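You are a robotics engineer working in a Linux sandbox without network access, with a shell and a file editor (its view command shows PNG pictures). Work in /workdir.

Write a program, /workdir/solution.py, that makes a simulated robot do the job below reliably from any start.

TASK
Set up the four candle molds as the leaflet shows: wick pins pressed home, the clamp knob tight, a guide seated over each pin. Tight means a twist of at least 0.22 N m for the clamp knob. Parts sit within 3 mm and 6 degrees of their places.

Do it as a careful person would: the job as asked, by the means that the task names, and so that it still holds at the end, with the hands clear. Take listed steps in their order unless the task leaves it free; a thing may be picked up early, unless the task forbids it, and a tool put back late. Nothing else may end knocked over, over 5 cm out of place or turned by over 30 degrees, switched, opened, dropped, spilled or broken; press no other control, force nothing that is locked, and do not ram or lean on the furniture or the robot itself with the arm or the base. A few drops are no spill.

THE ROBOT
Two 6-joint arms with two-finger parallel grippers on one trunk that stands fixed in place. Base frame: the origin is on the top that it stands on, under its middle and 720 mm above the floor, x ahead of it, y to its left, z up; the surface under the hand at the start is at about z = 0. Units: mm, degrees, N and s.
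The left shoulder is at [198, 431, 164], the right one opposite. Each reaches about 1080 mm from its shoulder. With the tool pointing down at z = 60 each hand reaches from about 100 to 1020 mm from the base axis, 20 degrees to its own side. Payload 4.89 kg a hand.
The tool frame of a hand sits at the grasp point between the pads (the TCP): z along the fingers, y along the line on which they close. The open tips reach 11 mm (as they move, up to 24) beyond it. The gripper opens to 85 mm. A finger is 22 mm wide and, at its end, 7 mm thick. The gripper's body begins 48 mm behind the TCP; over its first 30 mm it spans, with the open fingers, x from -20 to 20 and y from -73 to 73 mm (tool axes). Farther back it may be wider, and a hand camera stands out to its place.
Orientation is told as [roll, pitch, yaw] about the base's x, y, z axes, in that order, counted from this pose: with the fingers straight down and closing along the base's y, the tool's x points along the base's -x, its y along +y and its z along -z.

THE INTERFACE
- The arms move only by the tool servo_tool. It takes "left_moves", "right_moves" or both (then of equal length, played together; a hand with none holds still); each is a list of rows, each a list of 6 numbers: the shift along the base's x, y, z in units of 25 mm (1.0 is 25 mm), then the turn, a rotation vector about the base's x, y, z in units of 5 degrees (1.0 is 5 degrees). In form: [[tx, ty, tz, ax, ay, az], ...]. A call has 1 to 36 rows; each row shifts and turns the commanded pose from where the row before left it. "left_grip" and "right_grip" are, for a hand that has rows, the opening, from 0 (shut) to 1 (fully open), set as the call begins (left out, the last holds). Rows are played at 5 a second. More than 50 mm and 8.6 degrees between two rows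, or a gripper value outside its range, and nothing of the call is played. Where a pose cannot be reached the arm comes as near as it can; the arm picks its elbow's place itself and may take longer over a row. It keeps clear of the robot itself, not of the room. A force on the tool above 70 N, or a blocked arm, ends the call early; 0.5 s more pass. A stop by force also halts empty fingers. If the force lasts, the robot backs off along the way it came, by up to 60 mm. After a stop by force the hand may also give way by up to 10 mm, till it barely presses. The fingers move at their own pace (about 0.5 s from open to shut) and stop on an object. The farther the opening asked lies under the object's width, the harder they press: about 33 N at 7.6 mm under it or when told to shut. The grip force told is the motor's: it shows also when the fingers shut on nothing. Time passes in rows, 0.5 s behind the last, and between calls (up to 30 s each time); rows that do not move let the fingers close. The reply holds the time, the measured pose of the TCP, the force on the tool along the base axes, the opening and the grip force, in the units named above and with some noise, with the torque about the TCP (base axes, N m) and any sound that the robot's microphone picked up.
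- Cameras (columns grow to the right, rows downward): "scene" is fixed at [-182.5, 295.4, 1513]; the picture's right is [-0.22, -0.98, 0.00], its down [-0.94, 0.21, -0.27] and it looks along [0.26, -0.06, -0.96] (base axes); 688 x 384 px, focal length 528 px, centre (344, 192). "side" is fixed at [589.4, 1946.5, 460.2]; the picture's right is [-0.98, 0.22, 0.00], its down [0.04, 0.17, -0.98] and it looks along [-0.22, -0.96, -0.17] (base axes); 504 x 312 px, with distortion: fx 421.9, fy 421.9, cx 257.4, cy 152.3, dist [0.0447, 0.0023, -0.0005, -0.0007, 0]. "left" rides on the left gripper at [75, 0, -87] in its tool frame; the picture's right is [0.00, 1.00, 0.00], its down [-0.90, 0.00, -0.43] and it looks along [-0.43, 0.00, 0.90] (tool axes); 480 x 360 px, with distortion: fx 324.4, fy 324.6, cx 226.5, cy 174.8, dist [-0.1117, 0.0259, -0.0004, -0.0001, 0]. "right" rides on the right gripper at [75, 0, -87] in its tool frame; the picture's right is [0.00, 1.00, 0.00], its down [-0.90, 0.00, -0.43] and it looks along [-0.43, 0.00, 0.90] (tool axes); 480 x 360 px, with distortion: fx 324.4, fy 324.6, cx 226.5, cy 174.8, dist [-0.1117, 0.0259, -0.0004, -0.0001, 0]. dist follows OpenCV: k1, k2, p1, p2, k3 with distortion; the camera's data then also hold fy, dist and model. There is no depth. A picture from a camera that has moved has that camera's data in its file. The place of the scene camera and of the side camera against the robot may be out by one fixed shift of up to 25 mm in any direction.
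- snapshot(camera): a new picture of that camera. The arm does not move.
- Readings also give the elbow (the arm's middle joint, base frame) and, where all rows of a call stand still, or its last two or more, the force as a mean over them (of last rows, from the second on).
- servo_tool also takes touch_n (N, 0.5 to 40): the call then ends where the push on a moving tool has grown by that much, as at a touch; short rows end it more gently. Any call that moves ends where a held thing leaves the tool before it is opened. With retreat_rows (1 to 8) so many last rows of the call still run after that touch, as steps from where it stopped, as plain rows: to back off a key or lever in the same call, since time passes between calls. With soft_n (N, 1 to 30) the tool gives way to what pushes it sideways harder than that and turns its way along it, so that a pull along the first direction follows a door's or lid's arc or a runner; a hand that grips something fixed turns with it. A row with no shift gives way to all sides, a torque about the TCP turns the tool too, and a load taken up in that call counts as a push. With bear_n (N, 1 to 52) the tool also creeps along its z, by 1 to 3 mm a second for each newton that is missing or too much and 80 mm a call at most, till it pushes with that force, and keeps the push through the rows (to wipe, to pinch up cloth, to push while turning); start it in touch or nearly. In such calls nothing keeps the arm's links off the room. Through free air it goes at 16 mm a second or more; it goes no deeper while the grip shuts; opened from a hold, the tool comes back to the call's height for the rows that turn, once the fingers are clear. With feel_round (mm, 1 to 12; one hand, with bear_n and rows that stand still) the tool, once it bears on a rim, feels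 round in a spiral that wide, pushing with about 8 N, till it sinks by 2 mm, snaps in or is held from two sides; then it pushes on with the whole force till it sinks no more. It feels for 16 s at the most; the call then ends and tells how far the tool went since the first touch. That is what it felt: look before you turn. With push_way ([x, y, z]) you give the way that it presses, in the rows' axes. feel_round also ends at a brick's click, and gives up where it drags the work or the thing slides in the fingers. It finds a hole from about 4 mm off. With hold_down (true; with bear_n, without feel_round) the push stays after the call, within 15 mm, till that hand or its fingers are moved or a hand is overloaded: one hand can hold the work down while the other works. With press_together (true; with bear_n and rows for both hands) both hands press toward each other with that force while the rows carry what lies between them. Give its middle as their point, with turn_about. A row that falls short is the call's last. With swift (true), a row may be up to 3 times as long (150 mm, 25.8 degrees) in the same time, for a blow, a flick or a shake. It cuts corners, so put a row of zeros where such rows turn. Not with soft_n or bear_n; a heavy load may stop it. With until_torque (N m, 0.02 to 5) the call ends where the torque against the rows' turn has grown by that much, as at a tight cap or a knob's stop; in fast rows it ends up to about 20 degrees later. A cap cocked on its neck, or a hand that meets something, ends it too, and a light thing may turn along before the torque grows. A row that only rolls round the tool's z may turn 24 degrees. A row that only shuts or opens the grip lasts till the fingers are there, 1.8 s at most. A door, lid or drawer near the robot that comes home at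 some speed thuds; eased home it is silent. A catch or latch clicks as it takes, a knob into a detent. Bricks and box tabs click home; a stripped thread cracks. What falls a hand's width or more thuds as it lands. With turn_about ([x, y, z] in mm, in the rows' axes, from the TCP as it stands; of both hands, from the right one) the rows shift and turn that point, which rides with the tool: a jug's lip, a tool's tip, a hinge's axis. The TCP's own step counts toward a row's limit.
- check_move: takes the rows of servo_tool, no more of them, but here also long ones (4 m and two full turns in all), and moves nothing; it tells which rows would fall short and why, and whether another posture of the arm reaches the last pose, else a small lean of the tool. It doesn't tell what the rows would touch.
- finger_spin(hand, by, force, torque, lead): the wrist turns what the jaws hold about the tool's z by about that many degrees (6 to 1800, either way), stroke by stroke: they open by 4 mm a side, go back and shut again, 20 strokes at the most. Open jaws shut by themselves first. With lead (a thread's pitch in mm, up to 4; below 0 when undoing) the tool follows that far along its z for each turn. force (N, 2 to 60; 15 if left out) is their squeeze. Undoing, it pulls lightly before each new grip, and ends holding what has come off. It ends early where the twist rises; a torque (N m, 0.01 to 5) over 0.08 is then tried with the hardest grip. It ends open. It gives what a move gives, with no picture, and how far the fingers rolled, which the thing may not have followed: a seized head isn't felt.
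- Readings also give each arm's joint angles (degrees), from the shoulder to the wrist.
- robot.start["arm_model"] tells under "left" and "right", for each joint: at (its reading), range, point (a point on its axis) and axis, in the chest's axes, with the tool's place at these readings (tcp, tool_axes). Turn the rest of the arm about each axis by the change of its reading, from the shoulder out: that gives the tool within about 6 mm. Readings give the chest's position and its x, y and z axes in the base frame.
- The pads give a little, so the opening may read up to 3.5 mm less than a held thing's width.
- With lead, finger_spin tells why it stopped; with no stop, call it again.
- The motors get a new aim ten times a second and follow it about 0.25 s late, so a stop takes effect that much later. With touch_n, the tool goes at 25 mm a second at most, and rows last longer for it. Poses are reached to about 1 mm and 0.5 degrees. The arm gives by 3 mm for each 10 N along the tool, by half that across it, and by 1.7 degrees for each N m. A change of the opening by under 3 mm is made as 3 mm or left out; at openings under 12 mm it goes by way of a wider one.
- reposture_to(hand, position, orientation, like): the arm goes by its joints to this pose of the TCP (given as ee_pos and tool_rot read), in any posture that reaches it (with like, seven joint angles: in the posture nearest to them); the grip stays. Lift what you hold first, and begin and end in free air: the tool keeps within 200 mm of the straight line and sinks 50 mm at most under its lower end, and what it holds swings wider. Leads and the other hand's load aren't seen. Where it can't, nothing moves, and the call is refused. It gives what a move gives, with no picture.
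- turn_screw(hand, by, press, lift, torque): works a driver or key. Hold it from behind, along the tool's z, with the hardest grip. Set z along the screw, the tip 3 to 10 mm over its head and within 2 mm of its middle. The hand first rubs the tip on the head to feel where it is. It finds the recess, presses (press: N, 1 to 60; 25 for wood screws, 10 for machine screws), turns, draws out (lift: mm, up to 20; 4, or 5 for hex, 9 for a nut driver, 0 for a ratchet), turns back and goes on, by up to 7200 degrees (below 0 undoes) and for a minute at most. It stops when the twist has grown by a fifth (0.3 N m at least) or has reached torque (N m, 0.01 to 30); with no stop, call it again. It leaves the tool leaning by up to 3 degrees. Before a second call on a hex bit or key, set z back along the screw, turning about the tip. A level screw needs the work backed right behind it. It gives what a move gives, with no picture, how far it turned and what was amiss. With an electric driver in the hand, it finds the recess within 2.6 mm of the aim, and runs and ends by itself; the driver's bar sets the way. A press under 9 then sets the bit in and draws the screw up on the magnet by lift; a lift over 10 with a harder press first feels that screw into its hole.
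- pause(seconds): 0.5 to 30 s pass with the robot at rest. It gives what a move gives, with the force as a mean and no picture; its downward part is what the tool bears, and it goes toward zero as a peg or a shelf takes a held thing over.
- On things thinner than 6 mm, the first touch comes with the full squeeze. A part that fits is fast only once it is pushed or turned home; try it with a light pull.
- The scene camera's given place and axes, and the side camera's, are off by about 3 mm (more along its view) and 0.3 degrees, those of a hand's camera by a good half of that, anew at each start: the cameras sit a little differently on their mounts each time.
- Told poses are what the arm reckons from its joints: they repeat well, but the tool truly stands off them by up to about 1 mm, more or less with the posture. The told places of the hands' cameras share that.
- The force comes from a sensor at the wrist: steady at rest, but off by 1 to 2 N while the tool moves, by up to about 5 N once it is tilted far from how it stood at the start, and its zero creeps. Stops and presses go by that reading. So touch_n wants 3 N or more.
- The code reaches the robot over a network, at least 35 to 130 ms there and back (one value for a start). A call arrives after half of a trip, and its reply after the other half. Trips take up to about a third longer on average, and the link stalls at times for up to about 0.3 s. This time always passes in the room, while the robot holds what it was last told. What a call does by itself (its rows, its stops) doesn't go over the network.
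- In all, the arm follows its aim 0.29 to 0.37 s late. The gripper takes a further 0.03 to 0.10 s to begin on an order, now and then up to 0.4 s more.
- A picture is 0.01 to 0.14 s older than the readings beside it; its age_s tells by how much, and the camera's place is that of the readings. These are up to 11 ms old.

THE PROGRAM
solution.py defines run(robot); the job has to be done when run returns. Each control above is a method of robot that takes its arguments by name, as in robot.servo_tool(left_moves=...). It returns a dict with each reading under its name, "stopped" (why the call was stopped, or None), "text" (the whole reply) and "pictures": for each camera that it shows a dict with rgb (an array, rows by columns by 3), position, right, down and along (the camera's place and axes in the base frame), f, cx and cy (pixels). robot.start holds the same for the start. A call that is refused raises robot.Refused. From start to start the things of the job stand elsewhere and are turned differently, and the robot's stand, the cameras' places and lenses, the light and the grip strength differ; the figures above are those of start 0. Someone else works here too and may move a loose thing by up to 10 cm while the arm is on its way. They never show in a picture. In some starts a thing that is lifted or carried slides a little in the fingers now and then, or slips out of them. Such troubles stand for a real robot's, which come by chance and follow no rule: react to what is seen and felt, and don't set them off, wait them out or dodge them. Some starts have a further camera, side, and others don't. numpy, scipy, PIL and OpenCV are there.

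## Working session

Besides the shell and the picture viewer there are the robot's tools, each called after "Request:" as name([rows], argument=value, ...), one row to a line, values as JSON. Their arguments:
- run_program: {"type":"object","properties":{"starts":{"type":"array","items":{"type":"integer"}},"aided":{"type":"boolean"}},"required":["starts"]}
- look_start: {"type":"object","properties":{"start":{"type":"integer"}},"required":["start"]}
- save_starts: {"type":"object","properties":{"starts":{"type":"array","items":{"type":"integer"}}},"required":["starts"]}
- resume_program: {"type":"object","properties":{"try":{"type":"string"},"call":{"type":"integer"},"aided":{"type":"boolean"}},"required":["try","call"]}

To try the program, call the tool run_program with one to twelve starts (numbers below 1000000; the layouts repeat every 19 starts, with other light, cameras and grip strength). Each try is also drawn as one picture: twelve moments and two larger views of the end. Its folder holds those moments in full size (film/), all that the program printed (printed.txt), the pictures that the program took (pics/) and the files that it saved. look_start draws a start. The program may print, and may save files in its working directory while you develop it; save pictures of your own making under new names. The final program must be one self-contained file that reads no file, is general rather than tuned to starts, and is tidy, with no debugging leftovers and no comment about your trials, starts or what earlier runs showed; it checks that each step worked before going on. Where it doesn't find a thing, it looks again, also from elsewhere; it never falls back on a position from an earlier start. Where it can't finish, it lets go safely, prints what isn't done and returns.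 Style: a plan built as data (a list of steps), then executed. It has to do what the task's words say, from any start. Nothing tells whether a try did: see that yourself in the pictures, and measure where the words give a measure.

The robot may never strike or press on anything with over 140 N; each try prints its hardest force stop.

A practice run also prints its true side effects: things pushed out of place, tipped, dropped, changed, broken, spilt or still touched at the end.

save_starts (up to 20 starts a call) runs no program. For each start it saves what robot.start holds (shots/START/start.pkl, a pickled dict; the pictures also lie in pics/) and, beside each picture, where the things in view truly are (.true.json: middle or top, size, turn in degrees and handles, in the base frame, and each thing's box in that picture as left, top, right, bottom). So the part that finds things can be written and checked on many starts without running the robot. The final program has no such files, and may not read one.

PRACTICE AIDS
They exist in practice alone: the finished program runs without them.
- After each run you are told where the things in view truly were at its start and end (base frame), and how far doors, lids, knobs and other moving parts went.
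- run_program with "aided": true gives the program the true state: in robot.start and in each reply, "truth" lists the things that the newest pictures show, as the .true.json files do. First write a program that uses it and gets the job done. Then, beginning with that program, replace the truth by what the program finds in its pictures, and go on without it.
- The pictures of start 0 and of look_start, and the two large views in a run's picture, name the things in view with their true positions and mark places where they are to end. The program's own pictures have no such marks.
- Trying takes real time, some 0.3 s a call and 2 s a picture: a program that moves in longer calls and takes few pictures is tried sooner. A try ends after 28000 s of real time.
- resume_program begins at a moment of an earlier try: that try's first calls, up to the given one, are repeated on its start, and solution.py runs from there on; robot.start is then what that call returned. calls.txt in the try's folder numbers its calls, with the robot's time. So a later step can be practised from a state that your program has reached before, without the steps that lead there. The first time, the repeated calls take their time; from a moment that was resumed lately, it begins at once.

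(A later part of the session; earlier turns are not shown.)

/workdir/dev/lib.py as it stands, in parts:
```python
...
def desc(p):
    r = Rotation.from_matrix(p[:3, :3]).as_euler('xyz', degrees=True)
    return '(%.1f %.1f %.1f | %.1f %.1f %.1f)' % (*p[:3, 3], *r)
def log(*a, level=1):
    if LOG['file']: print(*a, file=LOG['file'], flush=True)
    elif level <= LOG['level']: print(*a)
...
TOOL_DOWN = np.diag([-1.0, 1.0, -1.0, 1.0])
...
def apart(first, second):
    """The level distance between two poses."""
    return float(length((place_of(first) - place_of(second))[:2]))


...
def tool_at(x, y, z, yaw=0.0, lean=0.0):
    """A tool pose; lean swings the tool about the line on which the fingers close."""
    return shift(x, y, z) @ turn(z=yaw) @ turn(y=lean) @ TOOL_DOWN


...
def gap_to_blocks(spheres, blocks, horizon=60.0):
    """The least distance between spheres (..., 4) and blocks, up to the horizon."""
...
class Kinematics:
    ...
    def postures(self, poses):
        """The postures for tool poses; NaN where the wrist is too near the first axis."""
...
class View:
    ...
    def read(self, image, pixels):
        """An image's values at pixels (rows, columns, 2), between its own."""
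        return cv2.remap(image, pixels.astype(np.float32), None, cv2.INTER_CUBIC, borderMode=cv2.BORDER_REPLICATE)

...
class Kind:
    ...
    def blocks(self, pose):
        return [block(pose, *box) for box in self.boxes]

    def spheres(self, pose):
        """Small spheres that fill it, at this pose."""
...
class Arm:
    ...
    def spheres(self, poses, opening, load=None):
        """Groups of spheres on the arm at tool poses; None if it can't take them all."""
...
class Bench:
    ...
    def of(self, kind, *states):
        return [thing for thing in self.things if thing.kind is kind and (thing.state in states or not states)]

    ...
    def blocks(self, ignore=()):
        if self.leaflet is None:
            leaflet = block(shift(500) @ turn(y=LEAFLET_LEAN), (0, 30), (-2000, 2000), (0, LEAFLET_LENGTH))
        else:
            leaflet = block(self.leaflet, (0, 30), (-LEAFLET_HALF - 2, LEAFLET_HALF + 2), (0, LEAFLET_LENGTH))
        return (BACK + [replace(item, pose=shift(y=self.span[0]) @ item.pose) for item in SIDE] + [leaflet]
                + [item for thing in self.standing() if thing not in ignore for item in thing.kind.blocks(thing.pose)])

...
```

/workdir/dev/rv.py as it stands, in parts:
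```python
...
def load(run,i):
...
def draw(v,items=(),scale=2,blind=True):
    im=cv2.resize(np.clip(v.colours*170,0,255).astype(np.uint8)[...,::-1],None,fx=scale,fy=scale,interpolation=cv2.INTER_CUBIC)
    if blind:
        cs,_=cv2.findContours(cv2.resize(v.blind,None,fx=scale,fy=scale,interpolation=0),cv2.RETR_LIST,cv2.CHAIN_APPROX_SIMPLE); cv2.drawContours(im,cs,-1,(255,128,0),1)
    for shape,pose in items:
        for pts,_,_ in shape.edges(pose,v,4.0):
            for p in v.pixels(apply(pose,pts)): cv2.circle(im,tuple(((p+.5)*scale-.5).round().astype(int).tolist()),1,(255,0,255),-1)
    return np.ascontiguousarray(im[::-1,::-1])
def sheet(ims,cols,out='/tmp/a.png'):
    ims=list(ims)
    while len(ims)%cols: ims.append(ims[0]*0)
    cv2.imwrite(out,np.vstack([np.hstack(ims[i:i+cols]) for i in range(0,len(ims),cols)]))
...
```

```bash
cd /workdir
grep -n "insert wick pin 4" runs/043_start79/log.txt | head; awk '/== insert wick pin 3/{p=1} p' runs/043_start79/log.txt | grep -v "backed\|\[v" | cut -c1-190 | head -70
```

```text
152:== insert wick pin 4 566 real 1157 cpu 91
161:!! insert wick pin 4: the right hand met something on its way down
509:!! Not done: seat rubber seal 4; insert wick pin 4; press home wick pin 4; stand mold tube 1; stand mold tube 2; stand mold tube 3; stand mold tube 4; lay on the clamp plate; put on the clamp knob; tighten the clamp knob; seat pin guide 1; seat pin guide 2; seat pin guide 3; seat pin guide 4; look the molds over
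== insert wick pin 3 528 real 1061 cpu 89
take wick pin right (293.5 -151.1 74.0 | 0.0 0.0 -69.3) 0 28.0 [0. 0. 1.] 528.1
  sight pin rack (0.1 -0.6 0.0 | 0.0 0.0 0.0) 0.94 0.89
  sight pin rack (0.2 -0.4 0.0 | 0.0 0.0 0.0) 0.99 0.65
  closed 3.2 23.1 [-0.91 -0.59  1.03] (293.9 -150.9 74.1 | 0.1 0.0 -69.3)
  sight mold base (0.0 0.0 0.0 | 0.0 0.0 0.0) 1.0 0.62
   stop right stopped in row 28 (right hand): the force on the tool changed by as much as was asked; the 3.2 (236.1 63.4 83.6 | 0.3 -0.5 48.4) [0.2 1.1 2.1] 562.9
   SOUND ['heard: snap'] 562.9
  lowered -1.5 True [0.9 0.9] [0.2 1.1 2.1] 3.2
  snapped True (-1.5 -1.1 -1.5 | -0.4 0.3 -0.0)
== insert wick pin 4 566 real 1157 cpu 91
take wick pin right (288.0 -190.4 74.0 | 0.0 0.0 20.7) 0 28.0 [0. 0. 1.] 566.3
  sight pin rack (-0.3 -0.1 0.0 | 0.0 0.0 0.0) 0.96 1.0
  sight pin rack (0.4 -0.1 0.0 | 0.0 0.0 0.0) 0.98 0.65
  closed 3.2 22.9 [-0.82 -0.3   0.65] (288.0 -190.7 74.0 | -0.1 0.4 20.6)
   stop right stopped in row 8 (right hand): the force on the tool changed by as much as was asked; the  3.2 (319.0 66.4 134.0 | -0.1 0.4 138.4) [-0.6  0.  -0.9] 592.4
   SOUND ['heard: snap'] 592.4
!! insert wick pin 4: the right hand met something on its way down
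== find what is lost 594 real 1219 cpu 93
  examine [319.  67.   0.]
  sight mold base (-0.4 0.8 0.0 | 0.0 0.0 0.2) 0.88 0.88
  sight rubber seal (-0.0 0.0 0.0 | 0.0 0.0 -0.0) 0.0 0.44
  sight rubber seal (-0.0 0.0 0.0 | 0.0 0.0 -0.0) 0.0 0.56
  sight rubber seal (-0.0 0.0 0.0 | 0.0 0.0 -0.0) 0.0 0.56
  sight rubber seal (-0.0 0.0 0.0 | 0.0 0.0 -0.0) 0.0 0.56
!! the rubber seal is not where it should be
  sight clamp knob (-0.0 0.5 0.0 | 0.0 0.0 -0.1) 0.96 1.0
  sight pin guide (0.1 0.6 0.0 | 0.0 0.0 -0.1) 0.85 1.0
  sight pin guide (-0.1 0.5 0.0 | 0.0 0.0 0.3) 0.92 1.0
   fit rubber seal (318.4 68.7 19.3 | 177.3 0.2 48.5) 177 0.31 0.49 105 False
   fit rubber seal (318.4 68.7 19.3 | 177.4 0.3 48.5) 177 0.31 0.48 104 False
   fit rubber seal (319.3 67.5 6.6 | -5.5 1.6 48.4) 6 0.34 0.7 268 True
  examine [ 220. -142.    0.]
  sight pin rack (-1.1 0.3 0.0 | 0.0 0.0 -0.1) 1.0 1.0
  sight pin guide (0.6 0.0 0.0 | 0.0 0.0 0.2) 1.0 0.93
  examine [ 113. -170.    0.]
  sight pin guide (0.0 -0.2 0.0 | 0.0 0.0 -0.2) 0.98 0.72
   sighting rubber seal 0 0.24 (112.7 -227.1 0.0 | 0.0 0.0 0.0) 0.24 1.0
  examine [ 279. -244.    0.]
  sight pin rack (0.7 1.8 0.0 | 0.0 0.0 -0.2) 1.0 1.0
  sight clamp plate (-0.8 -0.3 0.0 | 0.0 0.0 0.0) 1.0 1.0
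  examine [ 339. -276.    0.]
  sight clamp plate (-0.3 1.1 0.0 | 0.0 0.0 0.0) 0.98 0.71
  examine [ 585. -310.    0.]
  sight pin guide (-0.9 0.6 0.0 | 0.0 0.0 -0.1) 0.93 1.0
   sighting rubber seal 0 0.37 (642.5 -510.1 0.0 | 0.0 0.0 0.0) 0.54 0.61
   sighting rubber seal 0 0.37 (570.0 -335.1 0.0 | 0.0 0.0 0.0) 0.3 0.92
   fit rubber seal (571.9 -317.6 20.8 | 169.7 46.9 93.4) 132 0.3 0.88 205 False
   fit rubber seal (571.0 -317.9 22.8 | -157.3 -12.3 -102.5) 154 0.26 0.86 184 False
   fit rubber seal (570.4 -318.1 22.8 | -152.6 -0.7 -110.9) 153 0.26 0.88 189 False
  examine [ 458. -518.    0.]
   sighting rubber seal 0 0.54 (637.6 -500.1 0.0 | 0.0 0.0 0.0) 0.47 1.0
   sighting rubber seal 0 0.37 (647.6 -577.6 0.0 | 0.0 0.0 0.0) 0.26 0.63
   sighting rubber seal 0 0.32 (432.6 -515.1 0.0 | 0.0 0.0 0.0) 0.35 0.9
   sighting rubber seal 0 0.3 (645.1 -542.6 0.0 | 0.0 0.0 0.0) 0.29 0.46
   sighting rubber seal 0 0.24 (490.1 -500.1 0.0 | 0.0 0.0 0.0) 0.29 1.0
   fit rubber seal (470.0 -513.2 11.6 | -150.4 4.8 105.1) 150 0.34 0.89 167 False
   fit rubber seal (474.8 -508.2 21.4 | 133.7 -4.1 -93.3) 134 0.31 0.86 170 False
   fit rubber seal (458.0 -510.1 11.2 | -169.3 7.6 104.6) 167 0.28 0.89 159 False
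  examine [ 299. -573.    0.]
   sighting rubber seal 0 0.25 (264.2 -572.8 0.0 | 0.0 0.0 0.0) 0.27 1.0
   sighting rubber seal 0 0.23 (336.7 -572.8 0.0 | 0.0 0.0 0.0) 0.32 1.0
   fit rubber seal (308.8 -549.2 24.5 | -120.0 19.2 151.3) 118 0.33 0.71 143 False
   fit rubber seal (288.4 -563.1 5.7 | -29.1 -1.2 65.9) 29 0.33 0.8 242 False
   fit rubber seal (280.5 -571.5 26.9 | -164.3 -42.2 9.9) 136 0.3 0.86 174 True
  examine [ 370. -408.    0.]
  sight clamp plate (0.2 -0.1 0.0 | 0.0 0.0 -0.0) 0.99 0.52
!! The rubber seal is missing.
== seat rubber seal 4 1215 real 2786 cpu 123
set aside (240.0 -105.0 0.0 | 0.0 0.0 -150.0) (240.3 -105.3 69.0 | -0.1 0.4 149.9)
```

```bash
cd /workdir; awk '/== seat rubber seal 4/{p=1} p' runs/043_start78/log.txt | grep -v "backed\|\[v" | cut -c1-190 | head -60
```

```text
== seat rubber seal 4 300 real 524 cpu 21
take rubber seal left (201.0 543.1 25.8 | 0.0 -15.0 -150.0) 1 77.0 [0. 0. 1.] 299.5
  sight rubber seal (0.4 0.1 0.0 | 0.0 0.0 0.0) 1.0 1.0
  sight rubber seal (-0.6 -0.2 0.0 | 0.0 0.0 0.0) 0.92 1.0
  closed 48.8 13.9 [ 0.07 -0.73  2.27] (201.7 543.3 26.9 | -0.1 -15.0 -150.3)
set aside (360.0 435.0 0.0 | 0.0 0.0 -60.0) (364.0 432.6 26.9 | -0.1 -15.0 149.7)
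   stop left stopped in row 15 (left hand): the force on the tool changed by as much as was asked; the  48.8 (364.1 432.4 27.2 | 0.1 -14.9 149.3) [-0.5 -0.5  1.3] 349.4
  put at (360.1 434.7 0.3 | -0.1 -0.2 -60.3)
take rubber seal left (360.1 434.7 28.3 | 0.0 0.0 164.7) 0 77.0 [0. 0. 1.] 352.6
  sight rubber seal (0.4 0.9 0.0 | 0.0 0.0 0.0) 0.98 1.0
  sight rubber seal (-0.2 -0.1 0.0 | 0.0 0.0 0.0) 1.0 1.0
  closed 49.2 14.2 [-0.18 -0.47  0.8 ] (361.3 434.7 28.9 | -0.3 -0.1 164.6)
   stop left stopped in row 6 (left hand): the held thing left the tool; the commanded pose is now the  42.0 (361.3 433.9 127.6 | 0.0 0.0 164.6) [-0.2 -0.3 -0.5] 375.6
!! seat rubber seal 4: the rubber seal has left the left hand
== find what is lost 376 real 665 cpu 27
  examine [361. 434. 110.]
  sight mold tube (-0.9 0.6 0.0 | 0.0 0.0 0.0) 0.91 1.0
  sight mold tube (-0.7 0.4 0.0 | 0.0 0.0 0.0) 0.91 1.0
   sighting rubber seal 0 0.96 (363.4 434.1 0.0 | 0.0 0.0 0.0) 0.98 1.0
   fit rubber seal (362.2 435.2 0.9 | 0.0 -0.2 50.6) 0 0.9 1.0 303 True
   fit rubber seal (362.2 435.2 1.0 | -0.3 -0.0 174.9) 0 0.9 1.0 300 True
   fit rubber seal (362.2 435.2 1.0 | -0.1 -0.2 112.6) 0 0.89 1.0 303 True
  found rubber seal (362.2 435.2 0.0 | 0.0 0.0 50.6) 0 
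== seat rubber seal 4 392 real 694 cpu 30
take rubber seal left (362.2 435.2 28.3 | 0.0 0.0 -84.4) 0 77.0 [0. 0. 1.] 391.8
  sight rubber seal (-0.3 -0.1 0.0 | 0.0 0.0 0.0) 1.0 1.0
  sight rubber seal (-0.3 -0.2 0.0 | 0.0 0.0 0.0) 0.96 1.0
  closed 49.6 19.6 [-0.5  -0.79  3.68] (361.9 434.4 29.0 | 0.0 0.1 -84.0)
  in hand (1.1 0.2 -0.0 | -0.0 0.0 0.0) 0.99 [1.0, 1.0, 1.0, 0.12] 49.6
  sight mold base (0.3 0.1 0.0 | 0.0 0.0 -0.1) 0.96 0.39
   stop left stopped in row 11 (left hand): the force on the tool changed by as much as was asked; the  49.6 (350.7 84.4 41.2 | 0.1 -0.1 -164.6) [-0.4  0.3  1.4] 435.3
  lowered 0.2 True [0.  0.7] [-0.4  0.3  1.4] 49.6
  sight rubber seal (-0.4 0.6 0.0 | 0.0 0.0 0.0) 1.0 0.63
== insert wick pin 1 438 real 787 cpu 32
take wick pin right (259.7 -64.2 74.0 | 0.0 0.0 80.7) 0 28.0 [0. 0. 1.] 251.4
  sight pin rack (-0.0 0.4 0.0 | 0.0 0.0 -0.0) 0.99 0.68
  sight pin rack (0.0 -0.4 0.0 | 0.0 0.0 0.1) 1.0 0.55
  closed 3.1 18.7 [0.15 0.38 0.13] (259.2 -63.9 74.2 | 0.0 -0.1 81.0)
   stop right stopped in row 8 (right hand): the force on the tool changed by as much as was asked; the  3.1 (350.5 168.0 133.9 | 0.2 0.1 -164.9) [ 0.1  0.1 -0.5] 485.2
   SOUND ['heard: snap'] 485.2
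!! insert wick pin 1: the right hand met something on its way down
== find what is lost 487 real 888 cpu 34
  examine [351. 168.   0.]
  sight mold base (0.1 -0.5 0.0 | 0.0 0.0 0.1) 0.89 0.92
  sight rubber seal (-1.0 -0.3 0.0 | 0.0 0.0 0.0) 1.0 0.42
  sight rubber seal (0.4 -0.3 0.0 | 0.0 0.0 0.0) 1.0 0.56
  sight rubber seal (0.4 0.3 0.0 | 0.0 0.0 -0.0) 1.0 0.42
  sight rubber seal (0.0 0.0 0.0 | 0.0 0.0 0.0) 0.0 0.5
  sight rubber seal (0.0 0.0 0.0 | 0.0 0.0 0.0) 0.0 0.49
  sight rubber seal (0.0 0.0 0.0 | 0.0 0.0 0.0) 0.0 0.3
  sight rubber seal (0.0 0.0 0.0 | 0.0 0.0 0.0) 0.0 0.5
!! the rubber seal is not where it should be
  sight mold tube (-0.3 -0.5 0.0 | 0.0 0.0 0.0) 0.97 1.0
  sight clamp knob (0.4 0.8 0.0 | 0.0 0.0 -3.1) 1.0 1.0
  sight pin guide (-0.2 0.2 0.0 | 0.0 0.0 -0.3) 0.92 1.0
   fit rubber seal (351.3 168.6 19.2 | -178.0 1.9 135.5) 177 0.36 0.48 116 False
   fit rubber seal (352.2 166.9 5.7 | -0.5 11.3 135.4) 11 0.34 0.65 272 True
   fit rubber seal (352.1 167.0 5.5 | -1.6 10.9 135.3) 11 0.34 0.66 278 True
  examine [571. -31.   0.]
  sight clamp knob (-0.8 -0.0 0.0 | 0.0 0.0 -0.5) 0.84 1.0
```

```bash
cd /workdir; sed -n 152,175p runs/043_start79/log.txt | cut -c1-260; cat dev/rv.py; grep -n "59[0-4]\.\|58[0-9]\.\|57[0-9]\." runs/043_start79/calls.txt | cut -c1-200 | head -30
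```

```text
== insert wick pin 4 566 real 1157 cpu 91
take wick pin right (288.0 -190.4 74.0 | 0.0 0.0 20.7) 0 28.0 [0. 0. 1.] 566.3
  [v044 right]
  sight pin rack (-0.3 -0.1 0.0 | 0.0 0.0 0.0) 0.96 1.0
  [v045 right]
  sight pin rack (0.4 -0.1 0.0 | 0.0 0.0 0.0) 0.98 0.65
  closed 3.2 22.9 [-0.82 -0.3   0.65] (288.0 -190.7 74.0 | -0.1 0.4 20.6)
   stop right stopped in row 8 (right hand): the force on the tool changed by as much as was asked; the  3.2 (319.0 66.4 134.0 | -0.1 0.4 138.4) [-0.6  0.  -0.9] 592.4
   SOUND ['heard: snap'] 592.4
!! insert wick pin 4: the right hand met something on its way down
== find what is lost 594 real 1219 cpu 93
  examine [319.  67.   0.]
  [v046 left]
  [v047 left]
  [v048 left]
  [v049 left]
  sight mold base (-0.4 0.8 0.0 | 0.0 0.0 0.2) 0.88 0.88
  sight rubber seal (-0.0 0.0 0.0 | 0.0 0.0 -0.0) 0.0 0.44
  sight rubber seal (-0.0 0.0 0.0 | 0.0 0.0 -0.0) 0.0 0.56
  sight rubber seal (-0.0 0.0 0.0 | 0.0 0.0 -0.0) 0.0 0.56
  sight rubber seal (-0.0 0.0 0.0 | 0.0 0.0 -0.0) 0.0 0.56
!! the rubber seal is not where it should be
  sight clamp knob (-0.0 0.5 0.0 | 0.0 0.0 -0.1) 0.96 1.0
  sight pin guide (0.1 0.6 0.0 | 0.0 0.0 -0.1) 0.85 1.0
# saved views of a run
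import sys; sys.path.insert(0,'/workdir/dev')
from off import *
import glob
class Snap(Rb):
    offline=True
    def snapshot(s,camera): return {'pictures':{camera:s.picture}}
def load(run,i):
    d=pickle.load(open(f'/workdir/runs/{run}/v{i:03d}.pkl','rb')); n=int(run.split('start')[1])
    pic=dict(d['picture']); pic['rgb']=cv2.imdecode(pic['rgb'],1)
    r=Snap(n); r.picture=pic; b=Bench(r); st=d['state']; restore(b,st)
    for a,s in zip(b.arms,st['arms']):
        a.pose=a.aim=s['pose']; a.opening=s['opening']; a.tint=s['tint']; a.mount=s['mount']; a.grip=s['grip']; a.calibrated=s['calibrated']
        a.held=None if s['held'] is None else b.things[s['held']]
        if a.held: a.hold=min(a.held.kind.holds,key=lambda h:sum(getattr(h,k)!=v for k,v in s['hold'].items() if hasattr(h,k)))
    arm=b.arms[d['arm']=='right']; v=b.look(arm); v.rgb=pic['rgb']; v.truth=d.get('truth')
    return b,arm,v
def views(run,idx): return [load(run,i)[2] for i in idx]
def draw(v,items=(),scale=2,blind=True):
    im=cv2.resize(np.clip(v.colours*170,0,255).astype(np.uint8)[...,::-1],None,fx=scale,fy=scale,interpolation=cv2.INTER_CUBIC)
    if blind:
        cs,_=cv2.findContours(cv2.resize(v.blind,None,fx=scale,fy=scale,interpolation=0),cv2.RETR_LIST,cv2.CHAIN_APPROX_SIMPLE); cv2.drawContours(im,cs,-1,(255,128,0),1)
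    for shape,pose in items:
        for pts,_,_ in shape.edges(pose,v,4.0):
            for p in v.pixels(apply(pose,pts)): cv2.circle(im,tuple(((p+.5)*scale-.5).round().astype(int).tolist()),1,(255,0,255),-1)
    return np.ascontiguousarray(im[::-1,::-1])
def sheet(ims,cols,out='/tmp/a.png'):
    ims=list(ims)
    while len(ims)%cols: ims.append(ims[0]*0)
    cv2.imwrite(out,np.vstack([np.hstack(ims[i:i+cols]) for i in range(0,len(ims),cols)]))
def ortho(vs,z=0,xs=(-100,820),ys=(-1000,1000),pitch=3):
    P=plane(shift(z=z),np.arange(xs[1],xs[0],-pitch),np.arange(ys[1],ys[0],-pitch)); tot=np.zeros(P.shape,np.float32); w=np.zeros(P.shape[:2],np.float32)
    for v in vs:
        loc=v.local(P); px=v.lens(loc); k=v.sees(P)*((np.maximum(v.eye[2]-z,0)/length(loc))**10+.002)
        tot+=k[...,None]*v.read(v.colours,px); w+=k
    return np.clip(tot/(w[...,None]+1e-9)*170,0,255).astype(np.uint8)[...,::-1].copy()
297:297 571.0 s servo_tool
298:298 572.1 s servo_tool
299:299 572.1 s snapshot
300:300 572.3 s check_move
301:301 577.0 s servo_tool
302:302 578.1 s servo_tool
303:303 578.1 s snapshot
304:304 579.7 s servo_tool
305:305 581.4 s servo_tool
306:306 581.9 s check_move
307:307 589.9 s servo_tool
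308:308 589.9 s check_move
309:309 592.4 s servo_tool
310:310 593.8 s servo_tool
311:311 594.0 s check_move
750:750 1572.2 s servo_tool
751:751 1573.3 s servo_tool
752:752 1574.8 s servo_tool
753:753 1574.8 s snapshot
754:754 1575.0 s check_move
755:755 1579.9 s servo_tool
756:756 1580.0 s snapshot
757:757 1580.2 s check_move
758:758 1585.1 s servo_tool
759:759 1585.1 s snapshot
760:760 1585.3 s check_move
761:761 1593.2 s servo_tool
762:762 1593.2 s check_move
```

```bash
cd /workdir; awk '/== seat rubber seal 2/{p=1} p' runs/043_start80/log.txt | grep -v "backed\|sighting" | cut -c1-200 | head -110
```

```text
== seat rubber seal 2 172 real 290 cpu 15
take rubber seal left (306.9 520.5 28.3 | 0.0 0.0 0.0) 0 77.0 [0. 0. 1.] 128.9
  [v021 left]
  sight rubber seal (0.1 0.3 0.0 | 0.0 0.0 0.0) 0.96 1.0
  [v022 left]
  sight rubber seal (0.2 -0.2 0.0 | 0.0 0.0 0.0) 0.99 1.0
  closed 47.2 11.8 [-0.65 -0.2   3.01] (307.2 520.5 28.9 | -0.2 0.1 -0.2)
   stop left stopped in row 17 (left hand): the held thing left the tool; the commanded pose is now the 42.8 (315.2 381.5 188.0 | 0.3 0.0 -20.3) [ 0.   0.3 -0.1] 208.7
   SOUND ['heard: thud'] 208.7
!! seat rubber seal 2: the rubber seal has left the left hand
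== find what is lost 209 real 353 cpu 17
  examine [315. 382. 171.]
  [v023 left]
  [v024 left]
  [v025 left]
  sight rubber seal (0.3 -0.4 0.0 | 0.0 0.0 -0.0) 1.0 0.51
  sight rubber seal (0.5 1.1 0.0 | 0.0 0.0 0.0) 1.0 1.0
  sight mold tube (0.8 0.4 0.0 | 0.0 0.0 0.0) 0.97 1.0
  sight mold tube (-0.1 -1.5 0.0 | 0.0 0.0 0.0) 0.89 1.0
   fit rubber seal (312.1 446.7 22.2 | 179.9 0.2 -0.0) 180 0.98 0.91 163 True
   fit rubber seal (312.1 446.9 22.3 | 180.0 1.3 88.5) 179 0.95 0.91 163 True
   fit rubber seal (312.1 447.1 22.3 | 179.7 2.5 85.4) 177 0.92 0.89 168 True
  found rubber seal (312.1 446.7 23.1 | 179.9 0.2 -0.0) 180 
== seat rubber seal 2 229 real 393 cpu 21
take rubber seal left (387.0 652.0 28.3 | 0.0 0.0 -75.0) 0 77.0 [0. 0. 1.] 229.4
  [v026 left]
  sight rubber seal (0.0 0.0 0.0 | 0.0 0.0 0.0) 0.0 1.0
!! seat rubber seal 2: the rubber seal is not where it should be
== find what is lost 241 real 412 cpu 22
  examine [387. 652.  12.]
  [v027 left]
  [v028 left]
  [v029 left]
  [v030 left]
   fit rubber seal (448.3 655.7 0.6 | 0.2 0.5 23.7) 1 0.87 1.0 420 True
   fit rubber seal (448.4 655.6 0.6 | 0.3 0.3 117.0) 0 0.87 1.0 419 True
   fit rubber seal (448.4 655.7 0.6 | 0.4 -0.0 99.5) 0 0.86 1.0 420 True
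  found rubber seal (448.3 655.7 0.0 | 0.0 0.0 23.7) 0 
== seat rubber seal 2 264 real 451 cpu 26
take rubber seal left (448.3 655.7 28.3 | 0.0 0.0 -171.3) 0 77.0 [0. 0. 1.] 263.6
  [v031 left]
  sight rubber seal (-0.1 0.1 0.0 | 0.0 0.0 -0.0) 1.0 1.0
  [v032 left]
  sight rubber seal (0.0 -0.0 0.0 | 0.0 0.0 -0.0) 1.0 1.0
  closed 47.6 13.6 [-0.51 -0.53  2.2 ] (448.9 655.9 29.3 | -0.1 -0.2 -171.2)
  [v033 left]
  in hand (-0.0 0.5 -0.0 | -0.0 0.0 -0.0) 0.62 [0.64, 0.63, 0.62, 0.21] 47.2
  sight mold base (0.5 0.8 0.0 | 0.0 0.0 -0.1) 0.94 0.44
   stop left stopped in row 10 (left hand): the force on the tool changed by as much as was asked; the  47.2 (232.9 242.5 41.2 | -0.2 -0.5 -44.9) [-0.4 -0.4  0.8] 309.6
  lowered -0.1 True [ 0.4 -0.5] [-0.4 -0.4  0.8] 47.2
  [v034 left]
  sight rubber seal (0.1 -0.0 0.0 | 0.0 0.0 -0.0) 0.99 0.63
== seat rubber seal 3 313 real 550 cpu 29
take rubber seal left (321.6 456.2 19.9 | 0.3 70.2 45.2) 2 77.0 [ 0.6 -0.6  0.6] 312.6
  [v035 left]
  sight rubber seal (0.6 -0.5 -0.0 | 0.0 0.0 -0.0) 0.99 1.0
   stop left stopped in row 13 (left hand): the force on the tool changed by as much as was asked; the  76.9 (325.1 460.4 21.3 | 0.8 69.9 45.6) [-2.7  1.3 -0.9] 336.8
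!! seat rubber seal 3: the fingers met something beside the rubber seal
== find what is lost 340 real 594 cpu 31
  examine [322. 457.   0.]
  [v036 left]
  [v037 left]
  [v038 left]
  sight rubber seal (-0.2 -0.2 0.0 | 0.0 0.0 0.0) 0.97 1.0
  sight rubber seal (-0.7 1.2 0.0 | 0.0 0.0 -0.0) 0.98 0.94
  sight mold tube (-0.0 -0.1 0.0 | 0.0 0.0 0.0) 0.97 0.96
  sight mold tube (0.1 -0.1 0.0 | 0.0 0.0 0.0) 0.8 1.0
== seat rubber seal 3 364 real 634 cpu 32
take rubber seal left (315.5 458.9 19.9 | 0.5 70.1 75.5) 2 77.0 [ 0.2 -0.8  0.6] 364.4
  [v039 left]
  sight rubber seal (0.3 -1.6 -0.0 | 0.0 0.0 -0.0) 0.98 1.0
   stop left stopped in row 13 (left hand): the force on the tool changed by as much as was asked; the  76.9 (315.5 461.6 20.9 | 0.5 69.6 75.6) [-2.7  1.8 -0.8] 386.1
!! seat rubber seal 3: the fingers met something beside the rubber seal
== find what is lost 389 real 674 cpu 34
  examine [316. 461.   0.]
  [v040 left]
  [v041 left]
  [v042 left]
  sight rubber seal (0.1 0.2 0.0 | 0.0 0.0 0.0) 0.97 1.0
  sight rubber seal (-0.3 1.5 0.0 | 0.0 0.0 -0.0) 1.0 1.0
  sight mold tube (0.1 0.1 0.0 | 0.0 0.0 0.0) 0.94 0.99
  sight mold tube (0.0 0.1 0.0 | 0.0 0.0 0.0) 0.86 1.0
== seat rubber seal 3 416 real 716 cpu 35
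take rubber seal left (308.6 459.1 20.0 | 0.6 70.0 105.6) 2 77.0 [-0.2 -0.8  0.6] 416.1
  [v043 left]
  sight rubber seal (-0.3 -1.3 -0.0 | 0.0 0.0 -0.0) 0.99 1.0
   stop left stopped in row 13 (left hand): the force on the tool changed by as much as was asked; the  76.9 (307.9 463.5 21.8 | 1.0 69.7 105.6) [-2.1  2.3 -1.3] 437.9
!! seat rubber seal 3: the fingers met something beside the rubber seal
== find what is lost 441 real 756 cpu 36
  examine [308. 460.   0.]
  [v044 left]
  [v045 left]
  [v046 left]
  sight rubber seal (-0.0 0.0 0.0 | 0.0 0.0 0.0) 0.98 1.0
  sight rubber seal (0.2 1.3 0.0 | 0.0 0.0 -0.0) 1.0 1.0
  sight mold tube (-0.1 0.1 0.0 | 0.0 0.0 0.0) 0.94 0.97
  sight mold tube (-0.1 0.0 0.0 | 0.0 0.0 0.0) 0.82 1.0
== seat rubber seal 3 474 real 803 cpu 38
take rubber seal left (190.2 478.9 24.1 | 0.0 45.0 0.0) 1 77.0 [0. 0. 1.] 474.0
  [v047 left]
  sight rubber seal (0.3 -0.9 0.0 | 0.0 0.0 0.0) 0.97 1.0
  [v048 left]
  sight rubber seal (0.2 -0.1 0.0 | 0.0 0.0 0.0) 1.0 1.0
  closed 49.1 15.3 [-0.7  -0.18 -0.49] (190.5 477.7 23.8 | 0.5 45.1 0.3)
set aside (405.0 480.0 0.0 | 0.0 0.0 15.0) (414.6 482.4 23.8 | 0.5 45.1 15.3)
   stop left stopped in row 15 (left hand): the force on the tool changed by as much as was asked; the  49.1 (414.2 482.5 24.0 | 0.7 45.1 15.3) [-1.2  0.4 -0.7] 513.0
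  put at (404.6 480.2 0.2 | 0.1 0.0 14.9)
take rubber seal left (404.6 480.2 28.3 | 0.0 0.0 44.9) 0 77.0 [0. 0. 1.] 516.0
  [v049 left]
  sight rubber seal (-0.6 0.6 0.0 | 0.0 0.0 -0.0) 0.99 1.0
```

```bash
cd /workdir/dev; ./r <<'E'
from rv import *
ims=[draw(load('043_start79',i)[2],scale=1,blind=False) for i in (45,46,47,48)]
ims+=[draw(load('043_start80',i)[2],scale=1,blind=False) for i in (35,36)]
sheet(ims,3)
E
ls /workdir/runs/043_start79/film; grep -n "\[v" /workdir/runs/043_start79/log.txt | grep right | sed -n 14,30p
```

```text
00_0s.png
01_60s.png
02_119s.png
03_174s.png
04_279s.png
05_458s.png
06_711s.png
07_927s.png
08_1146s.png
09_1348s.png
10_1671s.png
11_1976s.png
117:  [v036 right]
120:  [v037 right]
128:  [v038 right]
130:  [v039 right]
133:  [v040 right]
141:  [v041 right]
143:  [v042 right]
146:  [v043 right]
154:  [v044 right]
156:  [v045 right]
182:  [v052 right]
186:  [v056 right]
190:  [v059 right]
195:  [v061 right]
200:  [v065 right]
203:  [v066 right]
217:  [v075 right]
```

View /tmp/a.png

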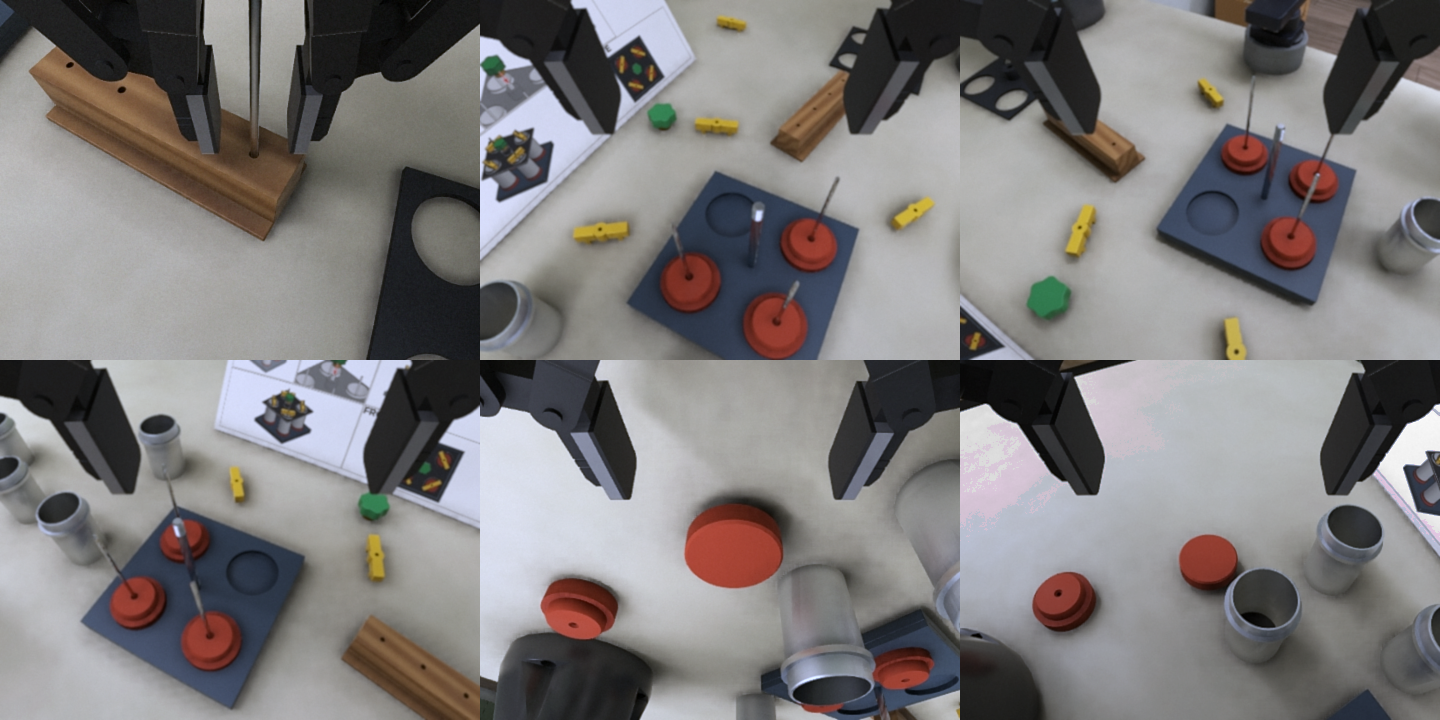

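```bash
cd /workdir; grep -n "take rubber\|stop left.*76\.\|met some" runs/043_start80/log.txt | cut -c1-60,95-220 | tail -26; cd dev; ./r <<'E'
from rv import *
b,arm,v=load('043_start80',35)
for p in (tool_at(321.6,456.2,19.9,45.2,70.2),tool_at(315.5,458.9,19.9,75.5,70.1),tool_at(308.6,459.1,20,105.6,70)):
    print(desc(p@TOOL_DOWN), arm.kinematics.postures(p).round())
    g=arm.spheres(p,77)
    print({k:round((s[...,2]-s[...,3]).min(),1) for k,s in g.items() if s.size})
    print({k:round(gap_to_blocks(s,b.blocks([t for t in b.of(seal) if t.pose is not None and apart(t.pose,p)<30])),1) for k,s in g.items() if s.size})
E
```

```text
141:take rubber seal left (315.5 458.9 19.9 | 0.5 70.1 75.5)
144:   stop left stopped in row 13 (left hand): the force ons asked; the  76.9 (315.5 461.6 20.9 | 0.5 69.6 75.6) [-2.7  1.8 -0.8] 386.1
145:!! seat rubber seal 3: the fingers met something beside 
156:take rubber seal left (308.6 459.1 20.0 | 0.6 70.0 105.6
159:   stop left stopped in row 13 (left hand): the force ons asked; the  76.9 (307.9 463.5 21.8 | 1.0 69.7 105.6) [-2.1  2.3 -1.3] 437.9
160:!! seat rubber seal 3: the fingers met something beside 
171:take rubber seal left (190.2 478.9 24.1 | 0.0 45.0 0.0) 
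180:take rubber seal left (404.6 480.2 28.3 | 0.0 0.0 44.9) 
194:take rubber seal left (311.9 449.9 28.9 | 0.2 15.1 90.1)
216:take rubber seal left (396.3 493.0 20.1 | 1.5 70.0 63.8)
220:!! seat rubber seal 4: the fingers met something beside 
231:take rubber seal left (389.1 493.9 20.1 | 1.3 69.8 93.6)
235:!! seat rubber seal 4: the fingers met something beside 
246:take rubber seal left (382.7 492.1 20.2 | 0.8 69.6 123.1
250:!! seat rubber seal 4: the fingers met something beside 
261:take rubber seal left (389.7 480.1 29.5 | -0.5 0.1 -102.
282:take rubber seal left (457.1 475.7 20.1 | 0.8 69.7 126.1
285:   stop left stopped in row 13 (left hand): the force ons asked; the  76.9 (455.4 476.7 20.2 | 1.6 69.4 126.9) [-1.6  1.5  0. ] 879.5
286:!! seat rubber seal 4: the fingers met something beside 
296:take rubber seal left (466.8 477.5 20.0 | 1.3 70.0 81.6)
299:   stop left stopped in row 13 (left hand): the force ons asked; the  76.9 (467.8 482.3 21.8 | 2.4 69.8 82.6) [-2.7  1.8 -1.7] 930.0
300:!! seat rubber seal 4: the fingers met something beside 
309:take rubber seal left (464.6 464.3 29.4 | -0.4 0.1 -84.6
333:take rubber seal left (443.3 -88.6 20.2 | -2.2 69.9 -115
357:take rubber seal right (456.8 -87.1 20.0 | -1.8 70.3 -66
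361:!! seat rubber seal 4: the fingers met something beside 
(321.6 456.2 19.9 | -0.0 70.2 45.2) [[-42. 446. -62.  70.  -3.   1.]]
{'shoulder cap': np.float64(102.1), 'column': np.float64(-27.9), 'upper arm': np.float64(102.1), 'forearm': np.float64(153.9), 'wrist': np.float64(34.5), 'hand': np.float64(5.4)}
{'shoulder cap': np.float64(40.1), 'column': np.float64(46.9), 'upper arm': np.float64(44.1), 'forearm': 60.0, 'wrist': 60.0, 'hand': np.float64(23.6)}
(315.5 458.9 19.9 | -0.0 70.1 75.5) [[-59. 383. -62.  69. -16.   6.]]
{'shoulder cap': np.float64(102.1), 'column': np.float64(-27.9), 'upper arm': np.float64(102.1), 'forearm': np.float64(153.8), 'wrist': np.float64(34.7), 'hand': np.float64(5.4)}
{'shoulder cap': 60.0, 'column': np.float64(46.9), 'upper arm': 60.0, 'forearm': 60.0, 'wrist': 60.0, 'hand': np.float64(49.5)}
(308.6 459.1 20.0 | 0.0 70.0 105.6) [[-79. 289. -61.  68. -25.  10.]]
{'shoulder cap': np.float64(102.1), 'column': np.float64(-27.9), 'upper arm': np.float64(102.1), 'forearm': np.float64(153.4), 'wrist': np.float64(35.1), 'hand': np.float64(5.5)}
{'shoulder cap': np.float64(46.5), 'column': np.float64(46.9), 'upper arm': np.float64(56.8), 'forearm': 60.0, 'wrist': 60.0, 'hand': np.float64(23.6)}
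```

View /workdir/runs/043_start80/film.png

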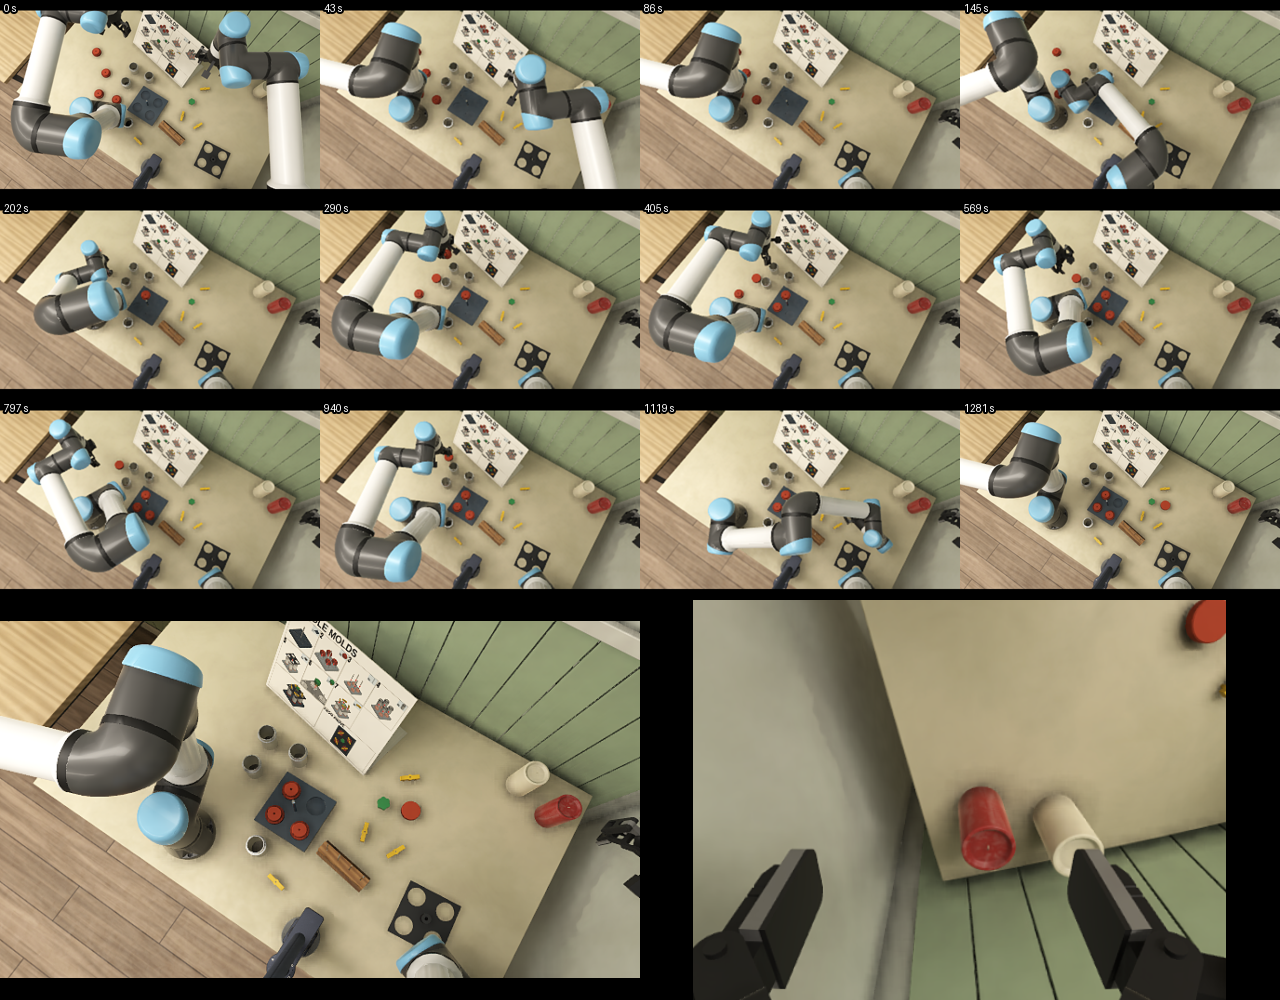

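```bash
cd /workdir; python3 - <<'E'
import glob,re
for f in sorted(glob.glob('runs/*/log.txt')):
    L=open(f).read().splitlines()
    for i,l in enumerate(L):
        m=re.match(r'take (.*?) (left|right) \(([-\d.]+) ([-\d.]+) ([-\d.]+) \| ([-\d.]+) ([-\d.]+) ([-\d.]+)\) (\d+) ([\d.]+)',l)
        if m and max(abs(float(m[7])),abs(float(m[6])))>50 and float(m[5])<40:
            res=next((x for x in L[i+1:i+12] if 'closed' in x or x.startswith('!!')),'')
            print(f[5:-8],m[1][:6],m[2],'z',m[5],'rpy',m[6],m[7],m[8],'h',m[9],'op',m[10],'->',res.strip()[:14] if 'closed' in res else res[-44:])
E
```

```text
029_start22 rubber left z 23.3 rpy 0.8 60.0 57.8 h 2 op 64.0 -> closed 49.7 19
029_start22 rubber left z 23.2 rpy -0.0 60.2 52.4 h 2 op 64.0 -> closed 49.1 19
029_start22 rubber left z 23.2 rpy 0.2 59.9 66.0 h 2 op 77.0 -> closed 49.7 20
029_start22 rubber left z 23.2 rpy 0.1 59.8 55.8 h 2 op 64.0 -> closed 49.1 19
029_start22 rubber left z 23.2 rpy 0.3 60.1 66.6 h 2 op 77.0 -> closed 49.1 19
029_start22 rubber left z 23.2 rpy 0.5 60.0 51.8 h 2 op 77.0 -> closed 49.9 19
029_start22 rubber left z 23.2 rpy -0.3 60.6 45.4 h 2 op 77.0 -> closed 49.7 19
029_start22 rubber left z 23.3 rpy 1.2 60.1 41.4 h 2 op 77.0 -> closed 49.1 19
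029_start36 rubber right z 23.6 rpy 2.9 60.2 95.7 h 2 op 77.0 -> closed 48.6 23
036_start51 rubber left z 22.6 rpy 0.0 55.0 -60.0 h 1 op 64.0 -> closed 49.1 23
038_start104 rubber left z 22.6 rpy 0.0 55.0 -75.0 h 1 op 64.0 -> closed 49.2 19
038_start108 rubber left z 22.6 rpy 0.0 55.0 -60.0 h 1 op 64.0 -> closed 48.5 20
043_start70 rubber left z 22.6 rpy 0.0 55.0 -60.0 h 1 op 64.0 -> closed 48.9 21
043_start76 rubber left z 20.0 rpy -1.3 70.1 -72.3 h 2 op 77.0 -> fingers met something beside the rubber seal
043_start76 rubber left z 20.1 rpy -0.9 69.8 -121.0 h 2 op 77.0 -> closed 49.6 12
043_start80 rubber left z 19.9 rpy 0.3 70.2 45.2 h 2 op 77.0 -> fingers met something beside the rubber seal
043_start80 rubber left z 19.9 rpy 0.5 70.1 75.5 h 2 op 77.0 -> fingers met something beside the rubber seal
043_start80 rubber left z 20.0 rpy 0.6 70.0 105.6 h 2 op 77.0 -> fingers met something beside the rubber seal
043_start80 rubber left z 20.1 rpy 1.5 70.0 63.8 h 2 op 77.0 -> fingers met something beside the rubber seal
043_start80 rubber left z 20.1 rpy 1.3 69.8 93.6 h 2 op 77.0 -> fingers met something beside the rubber seal
043_start80 rubber left z 20.2 rpy 0.8 69.6 123.1 h 2 op 77.0 -> fingers met something beside the rubber seal
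043_start80 rubber left z 20.1 rpy 0.8 69.7 126.1 h 2 op 77.0 -> fingers met something beside the rubber seal
043_start80 rubber left z 20.0 rpy 1.3 70.0 81.6 h 2 op 77.0 -> fingers met something beside the rubber seal
043_start80 rubber left z 20.2 rpy -2.2 69.9 -115.4 h 2 op 77.0 -> closed 49.6 17
043_start80 rubber right z 20.0 rpy -1.8 70.3 -66.2 h 2 op 77.0 -> fingers met something beside the rubber seal
043_start85 rubber left z 22.6 rpy 0.0 55.0 -75.0 h 1 op 64.0 -> closed 49.2 19
```

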